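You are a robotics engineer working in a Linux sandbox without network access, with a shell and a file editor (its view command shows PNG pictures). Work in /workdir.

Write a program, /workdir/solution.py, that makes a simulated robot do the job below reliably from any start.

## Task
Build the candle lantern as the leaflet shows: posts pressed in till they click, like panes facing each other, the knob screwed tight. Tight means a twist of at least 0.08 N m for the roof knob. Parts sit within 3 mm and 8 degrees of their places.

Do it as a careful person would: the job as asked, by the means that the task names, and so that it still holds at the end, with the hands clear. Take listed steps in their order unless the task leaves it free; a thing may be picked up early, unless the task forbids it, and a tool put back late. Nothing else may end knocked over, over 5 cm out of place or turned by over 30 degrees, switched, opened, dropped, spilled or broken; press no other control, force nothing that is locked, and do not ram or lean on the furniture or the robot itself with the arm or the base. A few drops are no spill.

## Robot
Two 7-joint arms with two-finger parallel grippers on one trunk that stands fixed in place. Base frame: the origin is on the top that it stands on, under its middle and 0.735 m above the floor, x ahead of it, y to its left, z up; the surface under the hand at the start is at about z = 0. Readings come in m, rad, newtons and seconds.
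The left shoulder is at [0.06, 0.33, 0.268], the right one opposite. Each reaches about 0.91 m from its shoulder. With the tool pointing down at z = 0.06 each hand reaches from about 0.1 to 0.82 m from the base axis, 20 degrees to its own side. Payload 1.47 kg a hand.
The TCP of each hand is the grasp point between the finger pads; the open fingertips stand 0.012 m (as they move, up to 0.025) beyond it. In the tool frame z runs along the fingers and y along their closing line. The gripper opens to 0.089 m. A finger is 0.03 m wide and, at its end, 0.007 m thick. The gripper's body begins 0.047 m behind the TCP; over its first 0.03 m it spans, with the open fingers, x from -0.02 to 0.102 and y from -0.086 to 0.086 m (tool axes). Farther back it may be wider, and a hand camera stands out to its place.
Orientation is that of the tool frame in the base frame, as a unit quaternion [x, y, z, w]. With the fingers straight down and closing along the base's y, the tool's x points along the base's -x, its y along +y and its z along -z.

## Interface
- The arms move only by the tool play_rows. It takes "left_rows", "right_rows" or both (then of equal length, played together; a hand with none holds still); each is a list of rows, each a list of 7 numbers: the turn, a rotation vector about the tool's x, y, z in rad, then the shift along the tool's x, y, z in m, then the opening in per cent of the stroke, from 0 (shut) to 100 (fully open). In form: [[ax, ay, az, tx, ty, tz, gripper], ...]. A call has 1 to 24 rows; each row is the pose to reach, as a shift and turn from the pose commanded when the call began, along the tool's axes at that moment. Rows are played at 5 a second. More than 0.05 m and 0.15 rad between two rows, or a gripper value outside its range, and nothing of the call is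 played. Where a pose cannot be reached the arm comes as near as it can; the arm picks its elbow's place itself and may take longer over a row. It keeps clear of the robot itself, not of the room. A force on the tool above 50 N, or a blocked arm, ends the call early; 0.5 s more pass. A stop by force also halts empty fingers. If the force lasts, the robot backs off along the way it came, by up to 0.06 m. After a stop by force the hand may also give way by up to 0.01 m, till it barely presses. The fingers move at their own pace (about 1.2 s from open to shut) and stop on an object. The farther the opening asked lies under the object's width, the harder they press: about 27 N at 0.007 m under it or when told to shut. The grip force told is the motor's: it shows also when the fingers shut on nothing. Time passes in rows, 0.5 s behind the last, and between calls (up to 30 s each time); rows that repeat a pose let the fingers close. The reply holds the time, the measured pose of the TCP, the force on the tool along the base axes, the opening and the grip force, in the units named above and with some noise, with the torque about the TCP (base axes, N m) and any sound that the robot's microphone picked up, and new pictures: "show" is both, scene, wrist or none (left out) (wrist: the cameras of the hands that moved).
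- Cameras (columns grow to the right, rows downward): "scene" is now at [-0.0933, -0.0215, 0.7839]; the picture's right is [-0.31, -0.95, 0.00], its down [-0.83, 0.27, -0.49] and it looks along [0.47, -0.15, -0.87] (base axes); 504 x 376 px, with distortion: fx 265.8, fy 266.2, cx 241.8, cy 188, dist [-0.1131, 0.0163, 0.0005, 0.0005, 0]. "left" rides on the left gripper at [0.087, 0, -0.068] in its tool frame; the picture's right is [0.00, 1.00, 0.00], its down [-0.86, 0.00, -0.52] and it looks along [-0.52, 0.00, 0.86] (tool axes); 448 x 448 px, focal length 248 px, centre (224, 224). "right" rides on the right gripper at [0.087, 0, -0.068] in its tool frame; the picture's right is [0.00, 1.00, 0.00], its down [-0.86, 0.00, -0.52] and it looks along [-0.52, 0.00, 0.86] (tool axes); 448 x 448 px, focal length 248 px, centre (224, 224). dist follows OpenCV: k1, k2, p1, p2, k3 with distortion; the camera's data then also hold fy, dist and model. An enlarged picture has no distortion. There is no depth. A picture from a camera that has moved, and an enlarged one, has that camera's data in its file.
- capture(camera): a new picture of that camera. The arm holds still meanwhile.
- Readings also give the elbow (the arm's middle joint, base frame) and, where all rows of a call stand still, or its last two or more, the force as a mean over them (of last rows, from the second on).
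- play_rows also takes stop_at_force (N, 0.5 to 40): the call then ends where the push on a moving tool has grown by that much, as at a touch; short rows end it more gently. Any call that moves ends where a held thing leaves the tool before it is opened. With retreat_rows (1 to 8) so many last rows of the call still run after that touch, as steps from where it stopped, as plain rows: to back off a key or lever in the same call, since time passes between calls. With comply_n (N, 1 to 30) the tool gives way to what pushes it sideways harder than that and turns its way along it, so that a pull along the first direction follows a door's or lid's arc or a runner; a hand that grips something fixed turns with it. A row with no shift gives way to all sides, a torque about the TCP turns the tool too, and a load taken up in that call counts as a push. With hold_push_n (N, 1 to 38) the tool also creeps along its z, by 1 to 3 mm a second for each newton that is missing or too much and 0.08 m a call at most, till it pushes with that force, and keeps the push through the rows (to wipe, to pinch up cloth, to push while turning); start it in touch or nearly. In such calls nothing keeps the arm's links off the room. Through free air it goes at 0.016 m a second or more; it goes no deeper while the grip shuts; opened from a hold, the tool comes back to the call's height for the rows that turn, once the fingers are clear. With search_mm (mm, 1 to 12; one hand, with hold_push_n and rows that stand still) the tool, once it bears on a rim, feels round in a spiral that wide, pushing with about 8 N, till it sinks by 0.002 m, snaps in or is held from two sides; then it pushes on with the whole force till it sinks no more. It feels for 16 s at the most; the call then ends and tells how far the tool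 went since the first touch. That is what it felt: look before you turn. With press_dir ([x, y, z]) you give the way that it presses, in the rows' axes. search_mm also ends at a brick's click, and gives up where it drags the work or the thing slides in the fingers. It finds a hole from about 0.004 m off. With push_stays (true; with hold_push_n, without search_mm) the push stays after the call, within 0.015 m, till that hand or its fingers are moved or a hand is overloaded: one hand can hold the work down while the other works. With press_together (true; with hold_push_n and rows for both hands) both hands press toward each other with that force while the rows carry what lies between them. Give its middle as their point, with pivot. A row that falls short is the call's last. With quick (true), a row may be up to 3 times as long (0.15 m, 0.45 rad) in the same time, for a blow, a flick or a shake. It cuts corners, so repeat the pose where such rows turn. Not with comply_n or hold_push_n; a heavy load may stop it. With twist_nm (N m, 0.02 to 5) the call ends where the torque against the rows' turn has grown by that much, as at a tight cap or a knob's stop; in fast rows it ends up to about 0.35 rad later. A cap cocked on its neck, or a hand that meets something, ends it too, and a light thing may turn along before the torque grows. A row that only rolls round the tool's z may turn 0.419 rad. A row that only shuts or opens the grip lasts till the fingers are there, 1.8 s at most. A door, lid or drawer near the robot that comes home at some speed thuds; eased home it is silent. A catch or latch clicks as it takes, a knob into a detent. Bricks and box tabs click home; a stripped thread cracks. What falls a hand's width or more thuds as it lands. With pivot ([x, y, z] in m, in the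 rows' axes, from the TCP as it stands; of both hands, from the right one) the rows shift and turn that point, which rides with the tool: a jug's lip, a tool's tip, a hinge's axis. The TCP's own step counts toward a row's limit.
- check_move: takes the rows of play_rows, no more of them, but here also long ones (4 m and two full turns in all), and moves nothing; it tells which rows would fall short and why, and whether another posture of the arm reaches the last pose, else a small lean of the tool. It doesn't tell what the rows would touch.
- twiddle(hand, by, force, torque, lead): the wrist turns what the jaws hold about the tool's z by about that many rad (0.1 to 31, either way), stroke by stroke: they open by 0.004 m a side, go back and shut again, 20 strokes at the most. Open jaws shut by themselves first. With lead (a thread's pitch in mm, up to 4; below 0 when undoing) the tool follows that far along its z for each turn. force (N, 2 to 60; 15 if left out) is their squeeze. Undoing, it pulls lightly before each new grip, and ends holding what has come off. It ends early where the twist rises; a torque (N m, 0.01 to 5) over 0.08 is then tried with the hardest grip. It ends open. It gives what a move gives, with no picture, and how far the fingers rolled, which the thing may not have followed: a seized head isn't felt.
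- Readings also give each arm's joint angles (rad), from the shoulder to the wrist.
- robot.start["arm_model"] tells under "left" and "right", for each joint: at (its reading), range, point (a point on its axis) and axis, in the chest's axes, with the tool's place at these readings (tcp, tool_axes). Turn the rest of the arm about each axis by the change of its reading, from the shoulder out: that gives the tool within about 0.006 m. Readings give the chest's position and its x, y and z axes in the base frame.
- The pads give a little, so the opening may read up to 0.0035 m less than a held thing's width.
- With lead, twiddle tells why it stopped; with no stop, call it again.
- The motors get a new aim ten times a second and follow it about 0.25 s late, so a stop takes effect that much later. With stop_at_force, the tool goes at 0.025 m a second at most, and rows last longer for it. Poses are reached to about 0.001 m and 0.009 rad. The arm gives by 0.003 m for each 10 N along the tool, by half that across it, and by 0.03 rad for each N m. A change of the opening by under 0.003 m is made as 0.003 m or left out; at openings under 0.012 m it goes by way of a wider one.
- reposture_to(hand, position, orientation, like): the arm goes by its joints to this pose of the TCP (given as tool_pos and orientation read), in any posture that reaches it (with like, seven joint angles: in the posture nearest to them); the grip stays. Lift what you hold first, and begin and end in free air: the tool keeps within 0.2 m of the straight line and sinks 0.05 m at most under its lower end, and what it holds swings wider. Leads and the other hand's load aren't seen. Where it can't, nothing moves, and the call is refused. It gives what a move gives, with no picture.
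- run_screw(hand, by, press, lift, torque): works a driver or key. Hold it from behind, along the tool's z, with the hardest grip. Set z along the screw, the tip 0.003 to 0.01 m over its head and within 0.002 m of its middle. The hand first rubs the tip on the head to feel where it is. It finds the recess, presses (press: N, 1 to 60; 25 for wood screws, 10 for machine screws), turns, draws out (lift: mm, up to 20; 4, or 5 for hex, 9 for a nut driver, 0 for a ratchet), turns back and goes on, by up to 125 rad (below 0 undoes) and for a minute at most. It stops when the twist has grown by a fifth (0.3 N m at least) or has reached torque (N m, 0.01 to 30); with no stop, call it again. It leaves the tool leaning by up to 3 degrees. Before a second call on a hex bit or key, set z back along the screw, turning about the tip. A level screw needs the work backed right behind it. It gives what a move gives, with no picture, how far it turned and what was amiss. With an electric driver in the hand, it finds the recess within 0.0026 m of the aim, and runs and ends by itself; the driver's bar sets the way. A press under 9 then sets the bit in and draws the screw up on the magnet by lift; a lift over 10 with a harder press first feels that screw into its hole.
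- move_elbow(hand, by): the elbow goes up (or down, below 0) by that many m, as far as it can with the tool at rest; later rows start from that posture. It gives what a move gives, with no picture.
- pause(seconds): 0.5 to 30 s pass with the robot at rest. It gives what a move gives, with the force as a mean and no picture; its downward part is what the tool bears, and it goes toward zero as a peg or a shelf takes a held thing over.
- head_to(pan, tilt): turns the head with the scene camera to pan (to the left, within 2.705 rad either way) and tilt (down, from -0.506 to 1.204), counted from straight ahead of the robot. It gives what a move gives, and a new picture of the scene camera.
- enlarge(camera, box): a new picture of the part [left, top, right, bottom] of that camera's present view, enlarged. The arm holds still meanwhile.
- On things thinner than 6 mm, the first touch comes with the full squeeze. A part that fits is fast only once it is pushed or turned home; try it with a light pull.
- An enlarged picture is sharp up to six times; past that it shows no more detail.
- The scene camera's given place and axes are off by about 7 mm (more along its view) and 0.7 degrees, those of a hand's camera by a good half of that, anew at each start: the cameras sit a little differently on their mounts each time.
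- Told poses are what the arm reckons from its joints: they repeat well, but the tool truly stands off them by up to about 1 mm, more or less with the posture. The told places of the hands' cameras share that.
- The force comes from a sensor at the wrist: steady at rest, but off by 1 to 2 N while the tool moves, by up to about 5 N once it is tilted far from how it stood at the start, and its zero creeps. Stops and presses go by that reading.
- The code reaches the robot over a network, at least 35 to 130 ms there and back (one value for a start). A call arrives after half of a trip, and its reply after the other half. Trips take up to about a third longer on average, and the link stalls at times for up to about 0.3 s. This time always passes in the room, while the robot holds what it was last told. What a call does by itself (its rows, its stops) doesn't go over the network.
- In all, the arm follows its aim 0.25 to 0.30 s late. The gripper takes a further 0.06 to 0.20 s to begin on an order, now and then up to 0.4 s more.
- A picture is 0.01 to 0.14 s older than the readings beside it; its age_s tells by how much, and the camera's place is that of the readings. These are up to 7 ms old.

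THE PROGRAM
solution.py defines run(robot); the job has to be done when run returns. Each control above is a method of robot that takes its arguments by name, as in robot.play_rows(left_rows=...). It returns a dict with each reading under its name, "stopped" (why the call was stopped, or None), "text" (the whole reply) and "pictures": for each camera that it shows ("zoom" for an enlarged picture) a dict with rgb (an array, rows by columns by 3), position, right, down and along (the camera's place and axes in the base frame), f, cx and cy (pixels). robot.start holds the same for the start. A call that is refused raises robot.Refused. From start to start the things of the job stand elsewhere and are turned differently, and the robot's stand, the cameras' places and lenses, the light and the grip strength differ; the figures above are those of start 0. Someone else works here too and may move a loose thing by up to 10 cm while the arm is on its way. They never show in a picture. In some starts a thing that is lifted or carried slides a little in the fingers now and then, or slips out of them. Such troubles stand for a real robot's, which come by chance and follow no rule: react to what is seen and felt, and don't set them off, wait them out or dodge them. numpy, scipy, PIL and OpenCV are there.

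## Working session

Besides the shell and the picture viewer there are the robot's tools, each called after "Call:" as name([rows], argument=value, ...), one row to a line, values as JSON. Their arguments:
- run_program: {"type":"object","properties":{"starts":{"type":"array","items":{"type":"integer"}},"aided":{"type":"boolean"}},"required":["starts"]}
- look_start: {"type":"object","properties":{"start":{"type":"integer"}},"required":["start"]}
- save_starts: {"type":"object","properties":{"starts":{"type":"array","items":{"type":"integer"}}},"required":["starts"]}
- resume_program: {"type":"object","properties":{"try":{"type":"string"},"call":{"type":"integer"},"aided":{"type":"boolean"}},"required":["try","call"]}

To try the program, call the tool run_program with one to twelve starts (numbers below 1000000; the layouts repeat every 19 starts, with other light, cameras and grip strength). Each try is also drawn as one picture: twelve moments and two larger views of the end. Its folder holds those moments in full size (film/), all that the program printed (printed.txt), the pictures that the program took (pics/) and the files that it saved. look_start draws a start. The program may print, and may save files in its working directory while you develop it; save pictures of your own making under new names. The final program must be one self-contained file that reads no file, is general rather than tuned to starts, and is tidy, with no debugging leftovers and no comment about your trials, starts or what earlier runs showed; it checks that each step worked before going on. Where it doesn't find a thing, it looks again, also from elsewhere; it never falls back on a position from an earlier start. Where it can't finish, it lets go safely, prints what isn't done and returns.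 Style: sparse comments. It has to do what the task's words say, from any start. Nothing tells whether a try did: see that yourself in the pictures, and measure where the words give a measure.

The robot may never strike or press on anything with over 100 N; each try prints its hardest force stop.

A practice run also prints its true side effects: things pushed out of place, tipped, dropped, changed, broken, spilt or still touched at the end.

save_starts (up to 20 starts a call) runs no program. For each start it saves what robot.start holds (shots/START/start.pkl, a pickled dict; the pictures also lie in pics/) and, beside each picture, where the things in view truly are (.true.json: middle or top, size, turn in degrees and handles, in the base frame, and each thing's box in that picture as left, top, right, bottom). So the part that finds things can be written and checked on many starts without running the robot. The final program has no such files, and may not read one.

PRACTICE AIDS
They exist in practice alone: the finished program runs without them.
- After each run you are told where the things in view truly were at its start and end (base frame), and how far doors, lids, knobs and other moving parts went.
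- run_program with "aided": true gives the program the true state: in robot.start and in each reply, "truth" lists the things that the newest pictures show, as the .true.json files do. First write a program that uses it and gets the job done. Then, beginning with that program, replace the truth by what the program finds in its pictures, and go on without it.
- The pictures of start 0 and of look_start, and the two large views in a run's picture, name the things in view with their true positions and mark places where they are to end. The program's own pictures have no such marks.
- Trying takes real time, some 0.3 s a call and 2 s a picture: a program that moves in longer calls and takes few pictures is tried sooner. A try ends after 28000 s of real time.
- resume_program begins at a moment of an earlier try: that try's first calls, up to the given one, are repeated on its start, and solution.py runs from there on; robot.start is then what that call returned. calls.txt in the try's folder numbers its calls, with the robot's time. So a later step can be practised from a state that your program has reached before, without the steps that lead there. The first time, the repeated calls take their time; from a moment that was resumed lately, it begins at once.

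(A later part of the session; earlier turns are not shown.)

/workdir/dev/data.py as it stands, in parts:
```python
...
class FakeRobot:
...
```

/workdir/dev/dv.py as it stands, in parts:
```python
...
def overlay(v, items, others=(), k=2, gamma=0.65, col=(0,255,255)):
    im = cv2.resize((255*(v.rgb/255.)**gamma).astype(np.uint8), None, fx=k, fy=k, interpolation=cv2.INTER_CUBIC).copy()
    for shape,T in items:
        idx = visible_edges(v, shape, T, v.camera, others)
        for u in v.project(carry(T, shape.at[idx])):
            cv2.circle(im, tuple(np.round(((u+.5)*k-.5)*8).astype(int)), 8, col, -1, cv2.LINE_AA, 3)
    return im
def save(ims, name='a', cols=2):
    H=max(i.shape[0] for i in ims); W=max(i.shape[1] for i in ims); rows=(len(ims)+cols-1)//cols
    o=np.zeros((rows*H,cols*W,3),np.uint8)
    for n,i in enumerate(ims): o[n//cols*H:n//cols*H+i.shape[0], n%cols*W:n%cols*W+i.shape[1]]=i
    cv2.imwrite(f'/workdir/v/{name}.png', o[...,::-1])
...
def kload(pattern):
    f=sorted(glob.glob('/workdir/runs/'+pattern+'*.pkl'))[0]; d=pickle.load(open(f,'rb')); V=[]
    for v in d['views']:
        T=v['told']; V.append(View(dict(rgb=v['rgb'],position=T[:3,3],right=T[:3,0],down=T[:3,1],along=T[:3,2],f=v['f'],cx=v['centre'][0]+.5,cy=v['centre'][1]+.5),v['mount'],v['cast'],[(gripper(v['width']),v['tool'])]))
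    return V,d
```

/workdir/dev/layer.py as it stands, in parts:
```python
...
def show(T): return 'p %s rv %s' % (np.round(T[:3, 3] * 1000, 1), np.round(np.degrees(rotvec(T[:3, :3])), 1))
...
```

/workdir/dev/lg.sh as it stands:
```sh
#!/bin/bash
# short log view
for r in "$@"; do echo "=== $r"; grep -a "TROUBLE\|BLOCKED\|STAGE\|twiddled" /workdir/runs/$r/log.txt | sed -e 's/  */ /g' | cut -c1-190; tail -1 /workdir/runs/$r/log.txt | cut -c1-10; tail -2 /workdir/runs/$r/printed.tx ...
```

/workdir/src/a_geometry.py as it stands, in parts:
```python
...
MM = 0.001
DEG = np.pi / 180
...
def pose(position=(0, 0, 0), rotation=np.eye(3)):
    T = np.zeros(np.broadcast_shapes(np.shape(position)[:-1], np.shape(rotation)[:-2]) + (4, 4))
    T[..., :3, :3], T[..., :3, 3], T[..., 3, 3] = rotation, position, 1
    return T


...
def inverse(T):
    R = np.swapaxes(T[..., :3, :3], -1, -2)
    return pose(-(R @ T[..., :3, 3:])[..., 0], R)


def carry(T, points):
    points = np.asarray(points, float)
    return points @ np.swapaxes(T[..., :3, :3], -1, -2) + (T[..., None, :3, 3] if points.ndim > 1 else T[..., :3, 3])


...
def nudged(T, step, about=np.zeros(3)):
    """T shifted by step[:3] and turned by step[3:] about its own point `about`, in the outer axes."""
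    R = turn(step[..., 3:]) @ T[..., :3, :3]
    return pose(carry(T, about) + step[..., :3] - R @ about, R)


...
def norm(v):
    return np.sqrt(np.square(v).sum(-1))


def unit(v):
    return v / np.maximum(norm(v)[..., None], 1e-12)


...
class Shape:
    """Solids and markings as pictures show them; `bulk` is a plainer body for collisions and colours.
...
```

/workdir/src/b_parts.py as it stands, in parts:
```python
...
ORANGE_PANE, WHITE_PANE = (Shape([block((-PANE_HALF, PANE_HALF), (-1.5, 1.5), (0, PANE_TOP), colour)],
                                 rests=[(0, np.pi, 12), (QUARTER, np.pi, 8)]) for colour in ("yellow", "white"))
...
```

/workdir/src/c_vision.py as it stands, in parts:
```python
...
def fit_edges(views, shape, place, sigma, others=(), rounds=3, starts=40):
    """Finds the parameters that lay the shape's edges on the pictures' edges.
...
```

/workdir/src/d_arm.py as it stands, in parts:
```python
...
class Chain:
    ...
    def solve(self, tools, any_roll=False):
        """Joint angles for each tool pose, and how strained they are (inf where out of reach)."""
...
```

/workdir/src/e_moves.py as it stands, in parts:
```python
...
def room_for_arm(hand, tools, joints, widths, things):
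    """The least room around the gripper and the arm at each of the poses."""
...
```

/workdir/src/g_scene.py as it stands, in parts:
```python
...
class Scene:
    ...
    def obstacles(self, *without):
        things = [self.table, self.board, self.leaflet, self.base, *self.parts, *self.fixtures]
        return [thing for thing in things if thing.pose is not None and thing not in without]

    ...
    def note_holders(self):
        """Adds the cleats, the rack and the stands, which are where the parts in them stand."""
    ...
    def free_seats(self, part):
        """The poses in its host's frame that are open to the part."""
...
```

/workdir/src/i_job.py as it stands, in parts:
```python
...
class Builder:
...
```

```bash
cd /workdir && dev/lg.sh 015_start32 015_start30 015_start27 015_start26 015_start37 015_start19 | grep -v "twiddled\|no hand can"
```

```text
=== 015_start32
 187 276 BLOCKED 0.0033044139936561495 [ 0.1 0.1 -0.3 -0.04 0.01 0.01] [-0.005 -0.02 0. ]
 637  939 
Stopped: the white pane could not be fitted.
Not done: white pane, white pane, roof, knob.
=== 015_start30
 649 994 plan knob right cost 2.52 STAGE p [ 9.5 16.5 15.5] rv [ 87.8 -23.5 -23.5] -> p [284.4 -72.1 25.5] rv [97.8 37.8 69.3]
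 702 1078 plan knob right cost 1.78 STAGE p [ 0. 19. 15.5] rv [90. 0. 0.] -> p [284.3 -72.3 25.4] rv [83.3 56.1 52.1]
 748 1145 plan knob right cost 1.77 STAGE p [ 0. 19. 15.5] rv [90. 0. 0.] -> p [284.3 -72.3 25.5] rv [83. 56.7 51.5]
 794 1215 plan knob right cost 1.82 STAGE p [ 0. 19. 15.5] rv [90. 0. 0.] -> p [284.3 -72.3 25.4] rv [83.6 55.8 52.6]
 841 1274 plan knob right cost 1.88 STAGE p [ 0. 19. 15.5] rv [90. 0. 0.] -> p [284.4 -72.2 25.5] rv [84.1 55.5 52.4]
 888 1337 plan knob right cost 1.98 STAGE p [ 0. 19. 15.5] rv [90. 0. 0.] -> p [284.3 -72.4 25.4] rv [84.3 55.2 53.6]
 933 1409 plan knob right cost 1.84 STAGE p [ 0. 19. 15.5] rv [90. 0. 0.] -> p [284.3 -72.4 25.5] rv [82.2 57.6 50.7]
 981 1476 plan knob right cost 1.73 STAGE p [ 0. 19. 15.5] rv [90. 0. 0.] -> p [284.3 -72.4 25.4] rv [82.4 57.1 51.8]
1029 1540 plan knob right cost 2.49 STAGE p [-10.7 16.8 15.5] rv [89.4 11.8 11.8] -> p [284.3 -72.3 25.3] rv [68.3 70.3 34.4]
1078 1612 plan knob right cost 2.47 STAGE p [-4.9 18.4 15.5] rv [89.4 11.8 11.8] -> p [284.3 -72.3 25.3] rv [68.9 69.6 35.4]
1111 1657 
Stopped: the knob could not be fitted.
Not done: knob.
=== 015_start27
 164 236 plan candle right cost 3.81 STAGE p [ 7.1 -1.9 33.9] rv [-174.3 22.9 26.3] -> p [329.8 -48.1 9. ] rv [0. 0. 0.]
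 233 317 TROUBLE the candle is not where it was
 409 563 BLOCKED 0.00881759683439065 [-1.9 -0.9 3.5 -0.11 0.04 0. ] [-0.011 -0.031 0. ]
 419 584 BLOCKED 0.008671527051913028 [-0.7 0.3 -0.5 -0.04 0.13 0.01] [-0.065 -0.02 0. ]
 429 606 BLOCKED 0.008657847983658692 [ 0.2 0.3 0.1 -0.03 0.1 0.01] [-0.05 -0.015 0. ]
 439 628 BLOCKED 0.010823988038281704 [-1.8 -0.2 3. 0.05 0.09 -0.01] [-0.03 0.017 0. ]
 440 630 TROUBLE the post does not go in
 747 1119 BLOCKED 0.10075666770334854 [-0.5 -0.2 3.4 -0.12 0.03 -0.01] [-0.009 -0.035 0. ]
 757 1141 BLOCKED 0.10114206760785416 [-0.4 -0.9 4. -0.35 0.03 -0.01] [-0.007 -0.087 0. ]
 767 1162 BLOCKED 0.10151552122256323 [-0.2 0. 3.2 -0.12 0.04 -0.02] [-0.013 -0.037 0. ]
 778 1188 BLOCKED 0.06672720785944639 [0.4 2.9 0.4 0.1 0.09 0.01] [-0.045 0.05 0. ]
 780 1192 TROUBLE the white pane does not go in
 886 1346 BLOCKED 0.10083154917397938 [-1.4 0. 3.4 -0.15 -0.04 -0.04] [ 0.012 -0.044 0. ]
 896 1366 BLOCKED 0.10203960873519986 [ 0.5 1.6 0.4 0.08 -0.01 0.01] [0.005 0.04 0. ]
 905 1388 BLOCKED 0.10281276420320659 [-0.7 -0.2 3.5 -0.16 0.06 -0.03] [-0.017 -0.046 0. ]
 915 1410 BLOCKED 0.10157154445540786 [ 0.2 1.5 -0.5 0.11 -0.01 0.01] [0.005 0.055 0. ]
 916 1412 TROUBLE the white pane does not go in
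1259 2012 
Trying again: the white pane does not go in.
The lantern is built.
=== 015_start26
 321 474 BLOCKED 0.009119334050649616 [-0.3 -0.2 0. -0.05 -0.07 0. ] [ 0.035 -0.025 0. ]
 538 804 BLOCKED 0.1017403747779621 [-0.2 0.4 3.5 0.12 0.07 0.01] [-0.02 0.034 0. ]
 547 824 BLOCKED 0.10333308520884125 [-0.5 0. 2.3 0.09 0.1 0.03] [-0.043 0.039 0. ]
 556 846 BLOCKED 0.10380794809696904 [ 0.6 -1. 0.8 0.04 -0.04 -0.02] [0.02 0.02 0. ]
 565 869 BLOCKED 0.10360776467987441 [-0.3 -0.7 1.8 0. 0.01 0.01] [-0.005 0. 0. ]
 566 871 TROUBLE the white pane does not go in
 619 956 BLOCKED 0.10051801732308235 [ 0.2 -0.7 3.1 0.07 0.12 0.02] [-0.039 0.023 0. ]
 629 977 BLOCKED 0.10142098551245461 [ 0. -0.5 2.1 0.01 0.04 0. ] [-0.019 0.005 0. ]
 638 999 BLOCKED 0.10124973359420557 [-2. 0. 3.1 0.12 0.07 0.07] [-0.023 0.039 0. ]
 648 1020 BLOCKED 0.10143862146097031 [-0.1 -0.8 2.6 -0.03 0.06 0.02] [-0.023 -0.012 0. ]
 649 1023 TROUBLE the white pane does not go in
 703 1109 BLOCKED 0.10192467401290918 [ 0. -0.9 3.8 0.05 0.1 0.02] [-0.026 0.013 0. ]
 712 1129 BLOCKED 0.10294888283932513 [ 0.1 0.2 1.5 0.07 -0.08 -0.01] [0.04 0.035 0. ]
 722 1151 BLOCKED 0.10259242773042465 [-0.3 3.8 2.4 0.38 0.05 0.01] [-0.021 0.158 0. ]
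 731 1173 BLOCKED 0.10207476401207997 [-0.2 0.2 2.1 0.05 -0.06 0. ] [0.029 0.024 0. ]
 732 1176 TROUBLE the white pane does not go in
 787 1253 BLOCKED 0.10223137054829792 [-0.4 2.2 -0.3 0.27 0.07 -0.01] [-0.035 0.135 0. ]
 796 1272 BLOCKED 0.09987968828406277 [-1. 1.2 0. 0.15 0.09 -0.04] [-0.045 0.075 0. ]
 805 1293 BLOCKED 0.10754599623139496 [ 0.7 -0.5 -4.8 0.12 -0.15 0.04] [0.075 0.06 0. ]
 814 1314 BLOCKED 0.10764001085832084 [ 1.9 -1.7 -7.8 0.09 -0.17 0.08] [0.085 0.045 0. ]
 815 1316 TROUBLE the white pane does not go in
 925 1473 BLOCKED 0.10020124855540757 [-0.5 0.2 4. -0.19 0.11 -0.03] [-0.027 -0.048 0. ]
 941 1508 BLOCKED 0.035637182359910924 [-0.5 3. 0.7 0.18 0.01 -0.02] [-0.005 0.09 0. ]
1230 2009 
Trying again: the white pane does not go in.
The lantern is built.
=== 015_start37
 150 222 TROUBLE the candle was not between the fingers
 264 369 BLOCKED 0.009307117150484892 [-1.4 1.4 4.3 0.08 0.06 -0.01] [-0.014 0.019 0. ]
 373 577 BLOCKED 0.011093394860002909 [-0.1 -0.5 -0.1 -0.02 -0.03 0. ] [ 0.015 -0.01 0. ]
 916 1456 
Trying again: the candle was not between the fingers.
The lantern is built.
=== 015_start19
 149 215 TROUBLE the fingers met something on their way to the candle
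 255 355 BLOCKED 0.009568966483100128 [-1.8 0.9 3.5 0.06 0.07 -0.02] [-0.02 0.017 0. ]
 316 469 BLOCKED 0.01113217506902621 [-1.8 1.2 4.1 0.04 0.08 0. ] [-0.02 0.01 0. ]
 927 1463 
Trying again: the fingers met something on their way to the candle.
The lantern is built.
```

```bash
cd /workdir && for r in 26 27; do echo == $r; grep -a "calibrated\|in hand\|guide\|lowered\|  plan \|BLOCKED" runs/015_start$r/log.txt | sed -e 's/  */ /g' | cut -d' ' -f2,4- | cut -c1-135 | head -$([ $r = 26 ] && echo 62 || echo 0); done; grep -a "sketch" runs/015_start26/log.txt | grep hand_white | head -5
```

```text
== 26
63 calibrated right p [460.1 -30.4 8.1] rv [-0. -0. 0.1] p [1. 2. 3.1] rv [0.5 0.1 0. ] 0.64
99 calibrated left p [459. -30.6 9.3] rv [-0. -0. -0.3] p [-2.7 -0.4 0.7] rv [ 0.4 -0.3 -0.1] 0.56
142 plan candle right cost 2.63 final p [-0. 0. 31.] rv [109.6 142.8 -0. ] -> p [ 0. 0. 20.] rv [ 0. 0. -15.]
174 in hand candle [-0.09 -0.09 0.26 -0.16 -0.47 -0.01] support 0.70
174 guide [ 1.07 0.43 -1. -0. -0. 0.27] support 0.67 p [460. -30.2 8.3] rv [-0. -0. 0.]
180 lowered [-0.25 0.48 0.21 0.02 0.48 0.32] [-0.1 -0.2 0.4 0. 0.02 0. ] 
193 plan post right cost -0.06 final p [ 0. -0. 75.] rv [-180. 0. 0.] -> p [-42. 42. 8.] rv [0. 0. 0.]
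214 in hand post [-0.25 0.08 -0.72 -0.08 -0.02 0.15] support 0.58
214 guide [ 0.37 0.17 0.11 -0. 0. -0.01] support 0.66 p [460.4 -30. 8.4] rv [-0. 0. 0.]
221 lowered [-0.3 0.48 1.35 -0.08 0.02 -0.04] [-0.2 0. 0.6 -0.01 -0.02 0. ] 
240 plan post right cost 0.02 final p [ 0. -0. 75.] rv [-180. 0. 0.] -> p [ 42. -42. 8.] rv [ -0. -0. -90.]
265 in hand post [ 0.36 -0.28 -0.51 -0.27 0.77 -0.08] support 0.56
265 guide [-0.48 -0.14 -0.36 0. -0. 0.16] support 0.61 p [459.9 -30.2 8.1] rv [ 0. -0. 0.2]
271 lowered [ 0.28 -0.19 1.73 -0.13 0.26 0.32] [ 0.2 0.2 0.9 -0.05 0.01 0. ] 
295 plan post right cost -0.04 final p [ 0. -0. 75.] rv [-180. 0. 0.] -> p [42. 42. 8.] rv [0. 0. 0.]
314 in hand post [-0.31 -0.16 -0.37 -0.29 0.22 0.09] support 0.56
314 guide [ 0.65 -0.2 0.21 -0. 0. -0.22] support 0.62 p [460.6 -30.4 8.3] rv [-0. 0. -0.]
319 lowered [-0.17 0.34 9.12 0.28 -0.11 -0.39] [-0.5 0.2 0.1 -0.02 -0.06 0. ] 
321 BLOCKED 0.009119334050649616 [-0.3 -0.2 0. -0.05 -0.07 0. ] [ 0.035 -0.025 0. ]
324 in hand post [-0.27 0.39 0.25 0.01 -0.26 0.23] support 0.55
324 guide [ 0. -0.33 -0.08 -0. 0. -0.04] support 0.60 p [460.6 -30.7 8.2] rv [-0. 0. -0.1]
330 lowered [ 0.19 0.23 0.94 -0.17 0.27 -0.34] [ 0. 0.4 0.8 -0.07 -0.01 0. ] 
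353 plan post right cost 0.04 final p [ 0. -0. 75.] rv [-180. 0. 0.] -> p [-42. -42. 8.] rv [ -0. -0. -90.]
376 in hand post [ 0.11 -0.27 -0. 0.12 0.42 -0.11] support 0.54
376 guide [-0.23 0.16 -0.35 0. 0. 0.1 ] support 0.58 p [460.3 -30.6 7.9] rv [0. 0. 0.]
383 lowered [ 0.49 -0.12 1.65 0.15 -0.04 -0.24] [-0.3 0.4 0.9 -0.06 -0.02 0. ] 
406 plan orange pane right cost 0.21 final p [ 0. -0. 97.] rv [-180. 0. 0.] -> p [ 0. 42. 20.] rv [ 0. 0. -0.]
423 in hand orange pane [ 0.3 0.12 0.15 -0.11 0.27 -0.01] support 0.70
423 guide [ 0.08 0. 0.08 -0. 0. 0.06] support 0.55 p [460.4 -30.6 7.9] rv [-0. 0. 0.1]
435 lowered [-0.05 -0.04 0.3 -0.11 -0.04 -0.07] [-0.3 0. 0.8 0. 0.07 0. ] 
462 plan orange pane left cost 1.16 final p [-1.8 0. 96.9] rv [179.5 -0. 13.5] -> p [ -0. -42. 20.] rv [ 0. 0. -0.]
485 in hand orange pane [ 0.57 0.56 -1.21 -0.07 -0.29 -0.5 ] support 0.54
485 guide [-1.17 -0.19 0.35 -0. 0. -0.46] support 0.40 p [459.3 -30.7 8.3] rv [-0. 0. -0.4]
496 lowered [ 0.08 -0.32 2.31 0.05 0.05 -0.27] [ 0.5 -1.2 1.1 -0.12 0.05 0.05] 
512 plan white pane left cost 0.32 final p [ 0. -0. 97.] rv [-180. 0. 0.] -> p [42. 0. 20.] rv [ -0. -0. -90.]
532 in hand white pane [ 1.43 0.12 -1. -0.09 0.64 -0.12] support 0.59
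532 guide [-0.51 0.14 0.34 -0. 0. 0.15] support 0.45 p [458.7 -30.6 8.6] rv [-0. 0. -0.2]
537 lowered [ 0.74 -0.17 101.74 0.09 0.01 -0.05] [0.1 0.3 0.9 0. 0.04 0. ] 
538 BLOCKED 0.1017403747779621 [-0.2 0.4 3.5 0.12 0.07 0.01] [-0.02 0.034 0. ]
541 in hand white pane [ 1.15 -0.14 -1.89 -0.05 -0.19 -0.05] support 0.64
541 guide [ 0.02 -0.04 0.19 0. 0. 0.02] support 0.47 p [458.8 -30.6 8.8] rv [-0. 0. -0.2]
546 lowered [ -0.08 -0.42 103.33 0.12 0.06 -0.02] [ 0. 0.7 -0.4 0. 0.05 0.01] 
547 BLOCKED 0.10333308520884125 [-0.5 0. 2.3 0.09 0.1 0.03] [-0.043 0.039 0. ]
550 in hand white pane [ 0.57 -0.07 -0.4 -0.01 -0.03 -0.04] support 0.64
550 guide [ 0.14 -0.13 0.12 0. 0. 0. ] support 0.45 p [458.9 -30.8 8.9] rv [-0. 0. -0.2]
555 lowered [ 0.47 -0.34 103.81 -0.09 0.15 0.02] [ 1. -0.9 -1.7 -0.02 -0.1 -0.04] 
556 BLOCKED 0.10380794809696904 [ 0.6 -1. 0.8 0.04 -0.04 -0.02] [0.02 0.02 0. ]
559 in hand white pane [ 0.29 -0.05 -0.2 0.07 0.14 0.03] support 0.65
559 guide [ 0.08 -0.02 0.1 -0. 0. 0.02] support 0.47 p [459. -30.8 9. ] rv [-0. 0. -0.2]
564 lowered [ 0.07 -0.34 103.61 0.01 -0.32 -0.04] [-0.1 0.2 -0.8 -0.01 -0.02 0. ] 
565 BLOCKED 0.10360776467987441 [-0.3 -0.7 1.8 0. 0.01 0.01] [-0.005 0. 0. ]
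574 in hand white pane [-0.69 0.17 -0.12 -0.1 -0.21 -0.11] support 0.56
580 lowered [-0.28 0.2 3.89 0.21 0.24 -0.01] [-0.5 0.1 0.2 -0.03 -0.07 0.08] 
593 plan white pane left cost 0.32 final p [ 0. -0. 97.] rv [-180. 0. 0.] -> p [42. 0. 20.] rv [ -0. -0. -90.]
612 in hand white pane [ 1.25 -0.13 -0.79 -0.13 0.7 -0.12] support 0.61
612 guide [ 0.01 0.19 0.07 -0. 0. 0.02] support 0.46 p [459. -30.6 9.1] rv [-0. 0. -0.2]
618 lowered [ -0.04 -0.81 100.52 0.59 0.13 -0.35] [0.7 0.1 0.5 0.07 0.1 0.01] 
619 BLOCKED 0.10051801732308235 [ 0.2 -0.7 3.1 0.07 0.12 0.02] [-0.039 0.023 0. ]
622 in hand white pane [ 0.78 0.12 -0.8 0.02 0.41 -0.06] support 0.63
622 guide [0.07 0.08 0.08 0. 0. 0. ] support 0.46 p [459.1 -30.5 9.2] rv [-0. 0. -0.2]
628 lowered [ -0.37 -0.75 101.42 -0.14 -0.05 0.03] [ 0.1 0.3 -0.2 0.02 0. 0. ] 
629 BLOCKED 0.10142098551245461 [ 0. -0.5 2.1 0.01 0.04 0. ] [-0.019 0.005 0. ]
== 27
 532  791       sketch k032_hand_white_pane
 541  811       sketch k033_hand_white_pane
 550  832       sketch k034_hand_white_pane
 559  855       sketch k035_hand_white_pane
 574  885       sketch k036_hand_white_pane
```

```bash
cd /workdir && grep -a "     down\|lowered" runs/014_start1/log.txt | sed -e 's/  */ /g' | cut -d' ' -f4- | cut -c1-60 | sed -n 5,28p; grep -a "     press\|snapped" runs/015_start26/log.txt | sed -e 's/  */ /g' | cut -d' ' -f4- | cut -c1-100 | head -12
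```

```text
down [ 0.41 0.04 1.09 0.21 -0.39 -0.25]
down [ 0.11 -0.16 0.09 0.2 0.19 0.21]
down [-0.49 0.24 -0.21 -0.25 0.07 -0.25]
lowered [ 0.39 -0.34 1.31 0.26 -0.07 -0.21] [-0.3 0. 0.9 -0.
down [ 0.31 0.25 0.16 -0.02 0.22 0.01]
down [-0.19 0.45 0.26 0.09 -0.35 0.01]
down [-0.19 -0.15 -0.54 0.09 0.34 0.01]
lowered [-0.01 -0.45 0.84 -0.09 0.35 -0.01] [-0.1 0. 1.4 0.0
down [-0.11 -0.09 0.09 -0. -0.03 -0.01]
down [ 0.99 0.01 0.59 -0. -0.03 0.15]
down [-0.51 0.21 -0.81 -0. -0.03 -0.01]
lowered [0.11 0.29 1.61 0. 0.03 0.01] [-0.3 -0.3 0.9 0.04 -0
down [-0.5 0.09 0.11 0.04 -0.4 0.24]
down [ 0. -0.11 0.41 -0.04 0.17 -0.24]
down [ 0.1 0.09 -0.39 -0.04 0.17 -0.24]
lowered [-0.1 -0.09 1.59 -0.04 -0.08 -0.25] [0.1 0. 0.8 0.01
down [ 0.82 0.91 -1.05 0.25 0.11 -0.28]
down [-0.48 -0.49 0.15 -0.25 -0.01 0.26]
down [ 0.12 -0.39 0.35 0.21 -0.01 0.29]
lowered [ 0.18 -0.01 0.35 0.34 0.01 0.09] [ 0.1 -0.1 0.9 -0.
down [ 1.02 0.04 -0.62 -0.27 0.14 -0.11]
down [-0.48 -0.36 0.38 0.3 0.02 -0.07]
down [ 0.62 0.94 -0.32 -0.27 0.14 -0.11]
lowered [ 0.18 0.16 0.62 0.04 -0.03 0.09] [ 0.1 0.4 1. -0.05
press [-0.2 0. 0.6 -0.01 -0.02 0. ] [0. 0. 0. 0. 0. 0.]
press [-1.3 -0.9 3.9 -0.06 0.03 0. ] [ 0.1 0.2 -0.1 -0.11 -0. 0. ]
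press [-0.9 -1.1 7.1 -0.06 0.02 0. ] [ 0.4 0.3 -0.3 0.11 -0.11 -0. ]
press [-3.2 -2.7 9.6 -0.06 0.03 -0.04] [-0.4 -0.3 -1.4 0. -0.11 -0. ]
snapped [-3.2 -2.7 9.6 -0.1 0. -0. ] heard: snap
press [ 0.2 0.2 0.9 -0.05 0.01 0. ] [0. 0. 0. 0. 0. 0.]
press [-0.7 -0.3 4. -0.07 0.07 -0.01] [ 0.3 0.2 -0.1 0. 0. 0. ]
press [-0.8 -0.2 6.8 -0.05 0.09 0. ] [ 0.2 0.1 -0.2 0.16 -0.16 -0. ]
press [-2. -0.9 10.2 -0.06 0.15 -0.01] [ 0.5 0.4 0. -0.24 -0.24 -0.08]
press [-1.6 -0.9 12.1 0.06 0.09 -0.01] [ 1.2 0.7 -0.5 -0.08 0.4 0. ]
press [-1. -0.7 15.2 0.07 0.06 0. ] [ 0.5 0.4 -0.5 0.24 -0.24 -0. ]
press [-1.7 -0.2 16.5 0.06 -0.16 -0.01] [ 0. 0.1 -2.2 0.49 -0.32 -0.08]
```

View /workdir/runs/015_start26/k032_hand_white_pane.jpg

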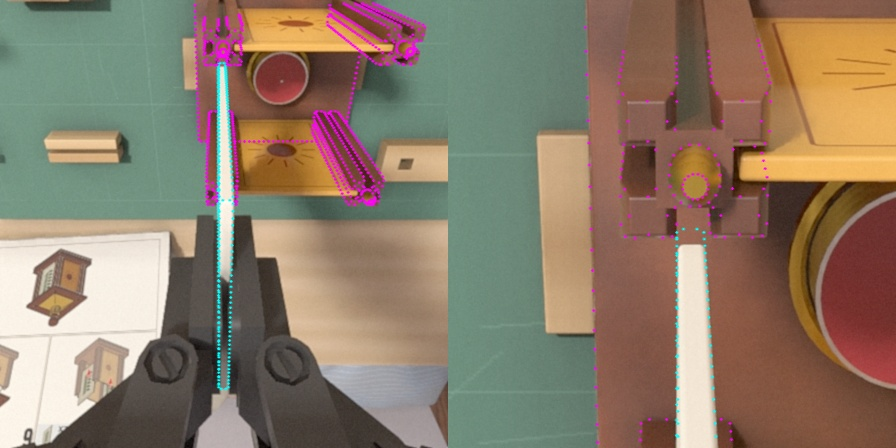

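```bash
cd /workdir/dev && cat > t22.py <<'E'
from dv import *
import re,sys
# recorded first in-hand sights of panes; prior = pose at the pick
def cases(kind):
    for run in sorted(glob.glob('/workdir/runs/015_*')):
        L=open(run+'/log.txt').read().splitlines(); first=False
        for i,l in enumerate(L):
            if 'gripped' in l: first=True
            if 'in hand' in l and kind in l and first:
                first=False
                step=np.array(re.search(r'\[(.*?)\]',l).group(1).split(),float)*([MM]*3+[DEG]*3)
                name=[x for x in L[i:i+4] if 'sketch' in x][0].split()[-1]
                V,d=kload(run.split('/')[-1]+'/'+name); tool=V[0].covers[0][1]; held=inverse(tool)@d['poses'][0]
                pads=carry(inverse(held),(0,0,0.012)-0*step[:3]); 
                for _ in range(3):
                    h0=nudged(held,-step,pads); pads=carry(inverse(h0),(0,0,0.012))
                low=[x for x in L[i:i+6] if 'lowered' in x]
                yield run[-2:],name,V,tool,h0,step,(float(re.search(r'\[(.*?)\]',low[0]).group(1).split()[2]) if low else 0)
def paneshape(spacing,least):
    s=Shape(WHITE_PANE.solids,spacing=spacing*MM)
    S=[]
    for a,b,n1,n2,c in s.solids[0].edges:
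        n=max(least,int(round(norm(b-a)/(spacing*MM)))); 
        ts=(np.arange(n)+.5)/n if norm(b-a)>0.01 else np.linspace(.3,.7,n)
        S+=[(a+t*(b-a),unit(b-a),n1,n2,c) for t in ts]
    s.at,s.tangent,s.n1,s.n2,s.crease=[np.array(c) for c in zip(*S)]; return s
if __name__=='__main__':
    shapes=[paneshape(8,8),paneshape(12,10)]
    for r,name,V,tool,h0,step,h in cases('pane'):
        pads=carry(inverse(h0),(0,0,0.012)); out=[]
        for sh in shapes:
            x,s=fit_edges(V,sh,lambda x,v:(tool@nudged(h0,x,pads),v.camera),[1.5*MM,.3*MM,2*MM,.5*DEG,DEG,.5*DEG])
            out.append('%5.1f %5.1f %5.1f (%.2f)'%(x[0]/MM,x[2]/MM,x[4]/DEG,s))
        print(r,name[:12],'h %5.1f | %5.1f %5.1f %5.1f |'%(h,step[0]/MM,step[2]/MM,step[4]/DEG),' | '.join(out))
E
python3 t22.py
```

```text
19 k029_hand_or h  -0.1 |  -0.1  -0.2  -0.2 |  -0.1  -0.2  -0.2 (0.76) |  -0.1  -0.2  -0.2 (0.78)
19 k033_hand_or h  -0.3 |  -0.5   0.1   0.2 |  -0.4   0.0   0.2 (0.75) |  -0.4   0.0   0.2 (0.77)
19 k037_hand_wh h   0.1 |   0.3  -0.3  -0.2 |   0.1  -0.3   0.0 (0.79) |   0.1  -0.3   0.0 (0.76)
19 k041_hand_wh h   0.8 |   0.6  -0.2  -0.6 |  -0.3   0.0  -0.0 (0.76) |  -0.3   0.0  -0.0 (0.78)
26 k024_hand_or h   0.3 |   0.3   0.1   0.3 |   0.3   0.1   0.3 (0.80) |   0.3   0.1   0.3 (0.80)
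26 k028_hand_or h   2.3 |   0.6  -1.2  -0.3 |   0.6  -1.3  -0.3 (0.64) |   0.6  -1.3  -0.3 (0.63)
26 k032_hand_wh h 101.7 |   1.4  -1.0   0.6 |   0.2  -0.0  -0.0 (0.66) |   0.2  -0.0  -0.0 (0.67)
26 k039_hand_wh h 100.5 |   1.2  -0.8   0.7 |   0.0   0.2   0.0 (0.67) |   0.0   0.2   0.0 (0.69)
26 k046_hand_wh h 101.9 |   1.8  -2.0   0.6 |   0.2  -0.2   0.2 (0.65) |   0.2  -0.2   0.2 (0.67)
26 k053_hand_wh h 102.2 |   1.5  -0.1   0.4 |  -1.5  -0.4  -0.0 (0.63) |  -1.5  -0.4  -0.0 (0.66)
26 k060_hand_wh h   0.8 |   1.3  -0.5   0.3 |   0.3   0.4  -0.2 (0.68) |   0.3   0.4  -0.2 (0.69)
26 k064_hand_wh h 100.2 |   1.1  -0.9   0.1 |   1.5  -3.6  -0.4 (0.84) |   1.5  -3.6  -0.4 (0.83)
27 k037_hand_or h   0.2 |  -0.0  -0.5  -0.5 |  -0.0  -0.5  -0.5 (0.85) |  -0.0  -0.5  -0.5 (0.85)
27 k041_hand_or h  -0.2 |   0.3  -0.0  -0.1 |   0.5  -0.3  -0.1 (0.80) |   0.5  -0.3  -0.1 (0.78)
27 k045_hand_wh h 100.8 |   1.7  -1.0   0.0 |  -0.2  -0.2   0.2 (0.74) |  -0.2  -0.2   0.2 (0.74)
27 k052_hand_wh h   0.6 |   0.2  -0.6   0.0 |  -0.4  -0.1  -0.5 (0.74) |  -0.5  -0.0  -0.4 (0.72)
27 k056_hand_wh h 100.8 |   1.1  -0.8   0.2 |   0.1  -1.3  -0.2 (0.76) |   0.1  -1.3  -0.2 (0.75)
27 k063_hand_wh h   5.5 |   1.3   0.8  -0.0 |   2.0  -0.2  -0.2 (0.78) |   2.0  -0.2  -0.2 (0.76)
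30 k023_hand_or h  -1.9 |  -0.9   1.5   0.5 |   0.3  -0.6   0.3 (0.73) |   0.3  -0.7   0.3 (0.75)
30 k027_hand_or h   4.8 |  -0.7   1.5   0.3 |   0.3   2.9   0.6 (0.58) |   0.5   2.5   0.5 (0.61)
30 k031_hand_wh h   4.0 |   1.2   2.9  -0.2 |   2.5   2.5  -1.1 (0.76) |   2.5   2.5  -1.1 (0.77)
30 k035_hand_wh h   5.5 |   0.8   1.1   0.6 |   1.1   3.2  -0.2 (0.65) |   1.1   3.2  -0.2 (0.63)
32 k024_hand_or h   0.6 |   0.3  -0.3  -0.1 |   0.4  -0.3  -0.1 (0.63) |   0.4  -0.3  -0.1 (0.66)
32 k028_hand_or h  -0.4 |  -1.2   0.0   0.9 |  -0.4  -0.2   0.5 (0.60) |  -0.4  -0.3   0.5 (0.63)
37 k029_hand_or h  -0.1 |  -0.4  -0.1  -0.4 |  -0.2  -0.1  -0.5 (0.77) |  -0.2  -0.1  -0.5 (0.76)
37 k033_hand_or h  -0.5 |  -0.8   0.1   0.1 |  -0.7   0.0   0.1 (0.74) |  -0.7   0.0   0.1 (0.74)
37 k037_hand_wh h  -1.1 |  -0.7   0.3   0.2 |   0.0  -0.8  -0.0 (0.76) |   0.0  -0.8  -0.0 (0.79)
37 k041_hand_wh h  -0.3 |  -0.8   0.0   0.2 |   0.0  -0.3  -0.2 (0.76) |   0.0  -0.3  -0.2 (0.78)
```

```bash
cd /workdir/dev && cat > t23.py <<'E'
from t22 import *
sh=paneshape(10,8); ims=[]
for r,name,V,tool,h0,step,h in cases('pane'):
    if (r,name[:4]) not in (('30','k035'),('30','k027'),('30','k031'),('26','k064'),('27','k063'),('26','k053')): continue
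    _,d=kload('015_start%s/%s'%(r,name)); T=max(d['hands'],key=lambda x:x['time'])['truth']; T=T['things'] if isinstance(T,dict) else T
    mid=carry(tool@h0,sh.middle); t=min(T,key=lambda t:norm(np.array(t['centre'])-mid))
    print(r,name,'true off (tool axes)',(tool[:3,:3].T@(t['centre']-mid)*1000).round(1),t['tilt'])
    pads=carry(inverse(h0),(0,0,0.012))
    for sg in ([1.5*MM,.3*MM,2*MM,.5*DEG,DEG,.5*DEG],[3*MM,.3*MM,5*MM,.5*DEG,3*DEG,.5*DEG]):
        x,s=fit_edges(V,sh,lambda x,v:(tool@nudged(h0,x,pads),v.camera),sg,starts=150); print('    %5.1f %5.1f %5.1f (%.2f)'%(x[0]/MM,x[2]/MM,x[4]/DEG,s),'mid',((carry(nudged(h0,x,pads),sh.middle)-carry(h0,sh.middle))*1000).round(1))
    ims.append(overlay(V[0],[(sh,tool@nudged(h0,x,pads))],k=2)[:,330:570])
save(ims,cols=6)
E
python3 t23.py
```

```text
26 k053_hand_white_pane true off (tool axes) [-0.9  1.2  0.8] 0
     -1.5  -0.4  -0.0 (0.64) mid [-1.6  0.1 -0.4]
     -1.6  -0.3  -0.0 (0.64) mid [-1.6  0.1 -0.3]
26 k064_hand_white_pane true off (tool axes) [ 0.4 -0.4 -1.1] 0
      1.5  -3.6  -0.4 (0.82) mid [ 1.3 -0.1 -3.6]
      1.6  -3.6  -0.4 (0.82) mid [ 1.3 -0.1 -3.6]
27 k063_hand_white_pane true off (tool axes) [-0.8 -0.8  6.8] 0
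      2.0  -0.2  -0.2 (0.77) mid [ 1.8 -0.1 -0.2]
      3.8  -3.4  -0.7 (0.80) mid [ 3.4 -0.  -3.5]
30 k027_hand_orange_pane true off (tool axes) [-0.8 -0.3  5.5] 1
      0.4   2.7   0.5 (0.61) mid [ 0.7 -0.4  2.7]
     -1.8   6.7   1.1 (0.68) mid [-1.1 -0.3  6.8]
30 k031_hand_white_pane true off (tool axes) [-0.6 -0.4  6.3] 0
      2.5   2.5  -1.1 (0.75) mid [ 1.8 -0.4  2.5]
      0.2   6.8  -0.3 (0.79) mid [ 0.  -0.3  6.8]
30 k035_hand_white_pane true off (tool axes) [-0.2 -0.5  6. ] 0
      1.1   3.2  -0.2 (0.66) mid [1.  0.2 3.2]
     -0.3   5.8   0.2 (0.75) mid [-0.2  0.1  5.8]
```

View /workdir/v/a.png

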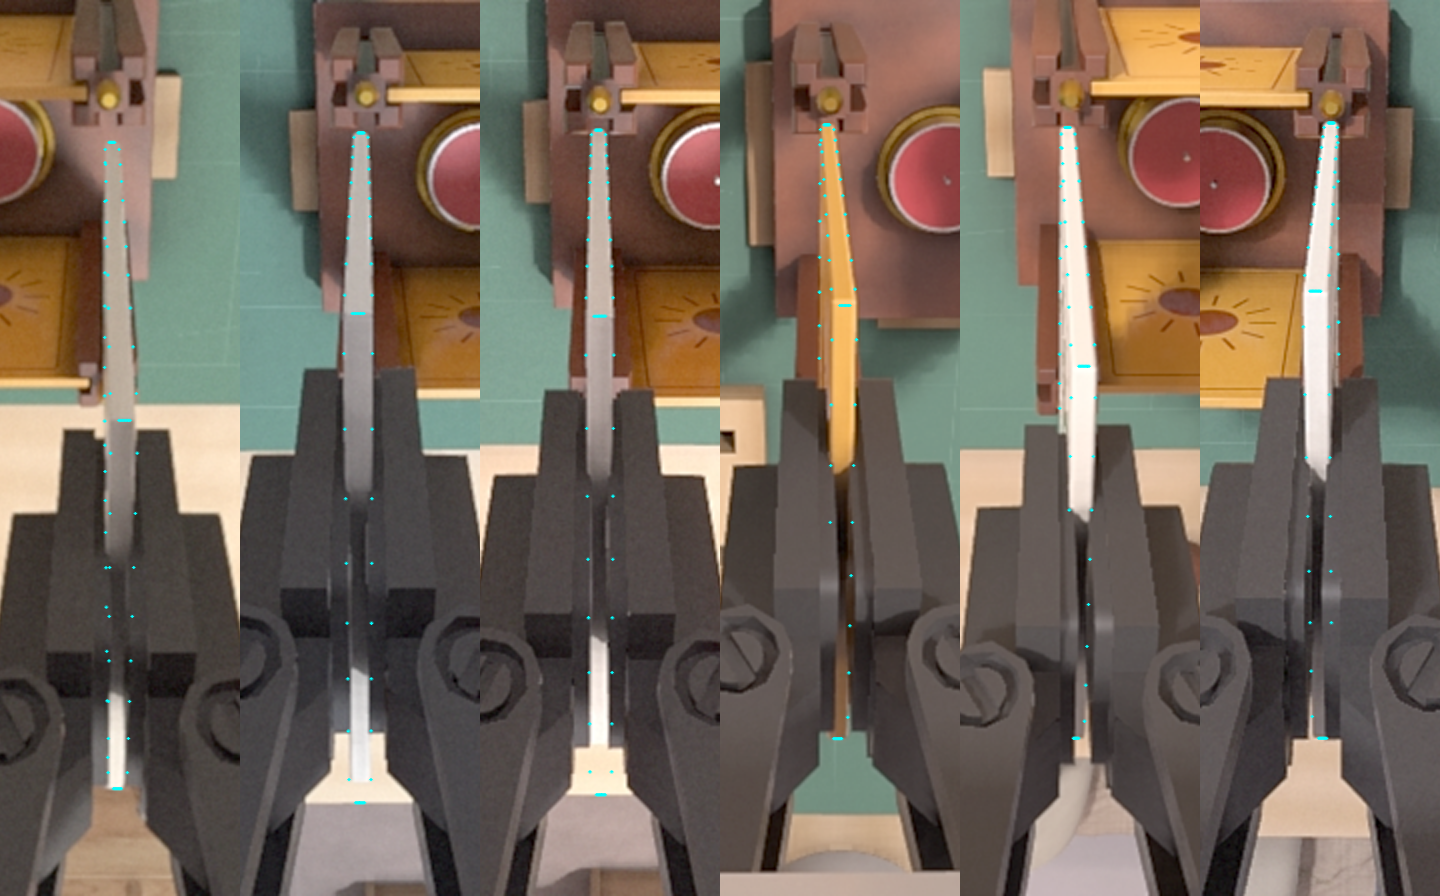

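```bash
cd /workdir && grep -a "in hand\|lowered" runs/015_start30/log.txt | sed -e 's/  */ /g' | cut -d' ' -f4- | cut -c1-62 | paste - - | head -14; grep -a -A14 "PART knob" runs/015_start30/log.txt | grep -av "   find" | sed -e 's/  */ /g' | cut -c1-150;  grep -a "plans" runs/015_start30/log.txt | tail -9 | sed -e 's/  */ /g'; for r in 37 19 27; do echo == $r; grep -a -B7 -A14 "TROUBLE.*candle" runs/015_start$r/log.txt | grep -av "   find\|plans\|seat" | sed -e 's/  */ /g' | cut -c1-140; done
```

```text
in hand candle [-0.38 -0.18 -0.04 0.04 -0.03 -0.02] support 0.	lowered [ 0.84 0.15 0.43 -0.05 0.15 0.43] [ 0.4 0.1 0.6 -0.02 
in hand post [ 0.56 -0.4 0.17 -0.01 0.47 -0.07] support 0.66	lowered [ 0. 0.14 1.36 -0.24 -0.13 -0.31] [ 0.1 -0.1 0.8 0.01 
in hand post [-0.46 -0.41 0.15 0.33 0.19 -0.09] support 0.61	lowered [-0.45 0.41 1.14 -0.13 -0.3 0.37] [ 0. 0.1 0.8 -0.01 0
in hand post [-0.07 -0.05 -0.54 -0.13 0.07 0.05] support 0.62	lowered [-0.14 -0.17 1.67 -0.25 -0.41 0.1 ] [-0.2 0.1 0.7 0.01
in hand post [-0.14 -0.29 1.73 -0.02 0.33 -0.09] support 0.66	lowered [ 0.02 -0.2 1.46 0.4 0.1 -0.25] [ 0.5 0.1 0.7 -0.03 0.
in hand orange pane [-0.9 -0.13 1.46 0.21 0.54 -0.12] support 	lowered [-0.26 -0.61 -1.85 0.2 0.03 -0.07] [-1.2 0.1 0.6 -0.02
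in hand orange pane [-0.65 -0.34 1.46 0.08 0.32 0.21] support 	lowered [-0.05 -0.3 4.82 -0.01 0.25 -0.25] [-0.8 0.2 0.5 0. 0.
in hand white pane [ 1.17 -0.49 2.86 -0.14 -0.16 0.01] support	lowered [ 0.12 -0.43 3.95 0.08 0.06 0.26] [ 0. 0.1 0.9 0.05 -0
in hand white pane [ 0.75 -0.06 1.06 -0.21 0.6 0.11] support 0	lowered [-0.4 0.23 5.47 -0.2 0.13 0.18] [-0.4 1.9 -1.2 0.12 0.
in hand roof [-0.34 -0.01 0. 0.24 0.49 -0.16] support 0.71	lowered [ 0.46 -0.72 0.57 0.07 0. -0.26] [ 0. 0.2 1.4 -0.02 0.
in hand knob [ 0.29 0.32 -0.78 0.23 1.64 -0.11] support 0.48	lowered [ 0.24 -0.63 -0.85 -0.03 -0.02 0.04] [0.1 0. 0.6 0.01 
in hand knob [ 0.53 0.15 -0.66 0.04 0.98 0.12] support 0.49	lowered [-0.28 0.96 -0.57 0.05 0.01 -0.21] [-0.5 -0.4 0.5 0.07
in hand knob [ 0.29 0.17 -0.52 -0.13 0.97 -0.05] support 0.47	lowered [-0.31 -0.05 -0.81 -0.05 -0.15 -0.11] [-0.2 0.1 0.2 -0
in hand knob [-0.17 0.2 -0.55 -0.05 0.79 -0.29] support 0.46	lowered [ 0.61 0.28 -0.55 0.04 0.07 -0.04] [-0.1 0.7 0.7 -0.09
 633 970 PART knob
 649 986 found knob p [436.4 223.2 15.3] rv [ 95.8 -14.9 25.7] support 0.46 TRUE off [-0.4 1. -0.3] tilt 96
 649 986 sketch k041_find_knob
 649 986 seat knob True off [ -24.6 252.3 -155.6] turned 95.8
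 649 986 plans 0.01 [None, None]
 649 986 plans 0.004 [None, None]
1078 1602 plans 0.01 [None, None]
1078 1603 plans 0.004 [None, None]
1078 1604 plans 0.01 [None, None]
1078 1606 plans 0.004 [None, None]
1078 1606 plans 0.01 [None, None]
1078 1606 plans 0.004 [None, None]
1078 1608 plans 0.01 [None, None]
1078 1609 plans 0.004 [None, None]
1078 1612 plans 0.01 [np.float64(3.6), np.float64(2.47)]
== 37
 138 209 plan candle left cost 1.42 final p [-0. -0. 31.] rv [-109.6 142.8 0. ] -> p [ 0. 0. 20.] rv [ 0. 0. -15.]
 142 212 confirm candle moved 0.4 support 0.74 p [335. -49.9 9.7] rv [ 0.1 -0.1 -26.4]
 142 212 sketch k002_confirm_candle
 147 218 at grasp [-0.11 -0.08 0.17 -0.12 0.02 -0.15] [0.4 0. 0.1 0.01 0.06 0.01]
 148 219 gripped 0.0339 0.1 [0.2 0. 0. 0.01 0.03 0.02]
 150 222 TROUBLE the candle was not between the fingers
 168 240 sketch k003_find_candle
 182 255 found candle p [272.6 -10.5 8.8] rv [-0.7 -0.5 -5.6] support 0.61 TRUE off [ 0.5 0.6 -0.7] tilt 0
 182 255 sketch k004_find_candle
 194 268 found candle p [272.3 -10.7 9.4] rv [ 0.1 -0.2 26.8] support 0.55 TRUE off [ 0.3 0.2 -0.1] tilt 0
 194 268 sketch k005_find_candle
 194 268 plan candle left cost 4.59 final p [ 0. -0. 31.] rv [-142.8 109.6 0. ] -> p [ 0. 0. 20.] rv [ 0. 0. 45.]
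== 19
 138 200 found candle p [386. -50.3 8.5] rv [-0.8 -0.4 -0.2] support 0.50 TRUE off [ 0.9 -0.2 -1. ] tilt 0
 138 200 sketch k001_find_candle
 138 201 plan candle left cost 1.59 final p [ 0. -0. 31.] rv [-155.9 90. 0. ] -> p [ 0. 0. 20.] rv [ 0. 0. 15.]
 143 206 confirm candle moved 0.9 support 0.66 p [385.5 -50.3 9. ] rv [ 0. -0.1 -0.1]
 143 206 sketch k002_confirm_candle
 149 215 TROUBLE the fingers met something on their way to the candle
 160 227 sketch k003_find_candle
 174 243 found candle p [354.7 -94.4 8.5] rv [ -1.4 -1. -11.2] support 0.58 TRUE off [ 0.6 -0.2 -1. ] tilt 0
 174 243 sketch k004_find_candle
 186 255 found candle p [354.5 -94. 8.7] rv [-0. -0. 6.7] support 0.64 TRUE off [ 0.5 -0. -0.8] tilt 0
 186 255 sketch k005_find_candle
 186 256 plan candle left cost 1.98 final p [ 0. -0. 31.] rv [-155.9 90. 0. ] -> p [ 0. 0. 20.] rv [ 0. 0. -30.]
== 27
 228 310 found candle p [329.7 -48.1 8.3] rv [ -1.9 -0.2 -17.7] support 0.45 TRUE off [-0.3 0.1 -1.2] tilt 0
 228 310 sketch k004_find_candle
 228 311 plan candle left cost 1.68 final p [ 0. -0. 31.] rv [-142.8 109.6 0. ] -> p [ 0. 0. 20.] rv [ 0. 0. -15.]
 233 317 confirm candle moved 0.9 support 0.03 p [329.4 -47.3 8.4] rv [ -1.9 -0.1 -17.7]
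 233 317 sketch k005_confirm_candle
 233 317 TROUBLE the candle is not where it was
 251 334 sketch k006_find_candle
 273 357 found candle p [327.9 8.3 8.9] rv [-1.8 -0.9 -4. ] support 0.64 TRUE off [ 0.7 0.6 -0.6] tilt 0
 273 357 sketch k007_find_candle
 291 375 found candle p [328. 8.1 9.2] rv [-0.4 -0.7 -4. ] support 0.47 TRUE off [ 0.9 0.1 -0.3] tilt 0
 291 375 sketch k008_find_candle
 291 376 plan candle right cost 2.60 final p [-0. 0. 31.] rv [109.6 142.8 -0. ] -> p [ 0. 0. 20.] rv [ 0. 0. -15.]
```

```bash
cd /workdir/dev && cat >> data.py <<'E'
def restored(pattern,n):
    """a Builder with the scene as it was at a sketch"""
    V,d=kload(pattern); b=Builder(FakeRobot(n)); sc=b.scene
    first=kload(pattern.split('/')[0]+'/k001')[1]
    L=[sc.board,sc.leaflet,sc.base,*sc.parts]
    for t,(p,lost,seat) in zip(L,first['scene']): t.pose,t.lost=p,lost
    sc.note_holders()
    for t,(p,lost,seat) in zip(L,d['scene']):
        t.pose,t.lost=p,lost
        if t in sc.parts: t.seat=seat; t.fastened|=seat is not None
    for h,r in zip(b.hands,d['hands']): h.reply=r
    b.unseen=[]
    return b,V,d
def why(b,part,tools,widths,top=4):
  sc=b.scene
  for h in b.hands:
    j,s=h.chain.solve(tools); r=room_for_arm(h,tools,j,widths,sc.obstacles(part)); o=np.argsort(-np.where(np.isfinite(s),r,-1))[:top]
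    print(h.side,'reachable',np.isfinite(s).sum(),'of',len(s),'best room',(r[o]*1000).round(1),'strain',s[o].round(2),'tool z',tools[o[0],:3,2].round(2),'x',tools[o[0],:3,0].round(2))
    for th in sc.obstacles(part):
        r=room_for_arm(h,tools[o],j[o],widths,[th])
        if r.min()<0.004: print('     ',th.name,(r*1000).round(1))
E
cat > t24.py <<'E'
from data import *
b,V,d=restored('015_start30/k041',30); k=b.scene.knob; print(show(k.pose))
why(b,k,k.pose@k.kind.fallen.tools,[.028,.036])
f=sorted(glob.glob('/workdir/runs/015_start32/k*find_white*.pkl'))[0]; b,V,d=restored('015_start32/'+f.split('/')[-1][:4],32); sc=b.scene; p=sc.panes[2]; print(show(p.pose))
why(b,p,p.pose@p.kind.upright.tools,[.003,.011])
why(b,p,(sc.base.pose@sc.free_seats(p)[:,None]@p.kind.upright.tools).reshape(-1,4,4),[.003,.011])
for q in sc.parts: print(q.name,show(q.pose))
E
python3 t24.py | cut -c1-170
```

```text
p [436.4  223.24  15.28] rv [ 95.82 -14.91  25.66]
left reachable 389 of 576 best room [-1.7 -1.7 -3.4 -3.4] strain [0.17 0.   0.   0.16] tool z [-0.14  0.57 -0.81] x [-0.08  0.81  0.58]
      table [-1.7 -1.7  1.6  1.6]
      board [31.4  1.6  4.8 30.6]
      roof [-1.1 -1.1 -3.4 -3.4]
right reachable 323 of 576 best room [-1.7 -1.7 -3.4 -3.4] strain [0. 0. 0. 0.] tool z [-0.14  0.57 -0.81] x [ 0.08 -0.81 -0.58]
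      table [-1.7 -1.7  1.6  1.6]
      board [ 1.6 31.4 30.6  4.8]
      roof [-1.1 -1.1 -3.4 -3.4]
p [220.74 -41.86  14.14] rv [89.84 -0.55 -0.29]
left reachable 0 of 18 best room [ -47.7  -39.3  -80.5 -119.7] strain [inf inf inf inf] tool z [ 0.01  1.   -0.  ] x [-1.    0.01 -0.  ]
      table [ -39.4  -39.3  -39.5 -119.7]
      board [-13.2 -10.5 -10.9 -38.5]
      roof [ -3.5  -3.5  -3.5 -53. ]
      mast [-33.   25.  -12.1  -1.7]
      arm [-47.7  -0.5 -80.5   5.1]
      holder [28.3 40.  40.  -2.5]
      holder [22.6 40.  40.  -2.5]
right reachable 16 of 18 best room [-39.8 -39.8 -39.9 -39.9] strain [0. 0. 0. 0.] tool z [-0.56  0.83 -0.  ] x [0.83 0.56 0.  ]
      table [-39.8 -39.8 -39.9 -39.9]
      board [ -9.7  -9.7 -14.2  -9.8]
      roof [-3.5 -3.5 -3.5 -3.5]
left reachable 72 of 72 best room [16. 16. 16. 16.] strain [0. 0. 0. 0.] tool z [-0.  0. -1.] x [-0.01 -1.   -0.  ]
right reachable 72 of 72 best room [16. 16. 16. 16.] strain [0. 0. 0. 0.] tool z [-0.  0. -1.] x [-0.01 -1.   -0.  ]
candle p [460.86 -29.73  29.1 ] rv [  0.     0.   -75.62]
post p [419.32  12.72  17.1 ] rv [ 0.    0.   -0.62]
post p [503.32  11.81  17.1 ] rv [  0.     0.   -90.62]
post p [502.4  -72.19  17.1 ] rv [  0.     0.   -90.62]
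post p [418.41 -71.27  17.1 ] rv [ 0.    0.   -0.62]
orange pane p [461.32  12.27  29.1 ] rv [ 0.    0.   -0.62]
orange pane p [460.4  -71.73  29.1 ] rv [ 0.    0.   -0.62]
white pane p [220.74 -41.86  14.14] rv [89.84 -0.55 -0.29]
white pane p [620.23  36.92  12.36] rv [ 1.28 -0.4  -0.09]
roof p [199.18 -77.86   8.36] rv [ 0.06 -0.73 -0.3 ]
knob p [571.35 226.08   8.37] rv [ 69.34 -19.88  -8.78]
```

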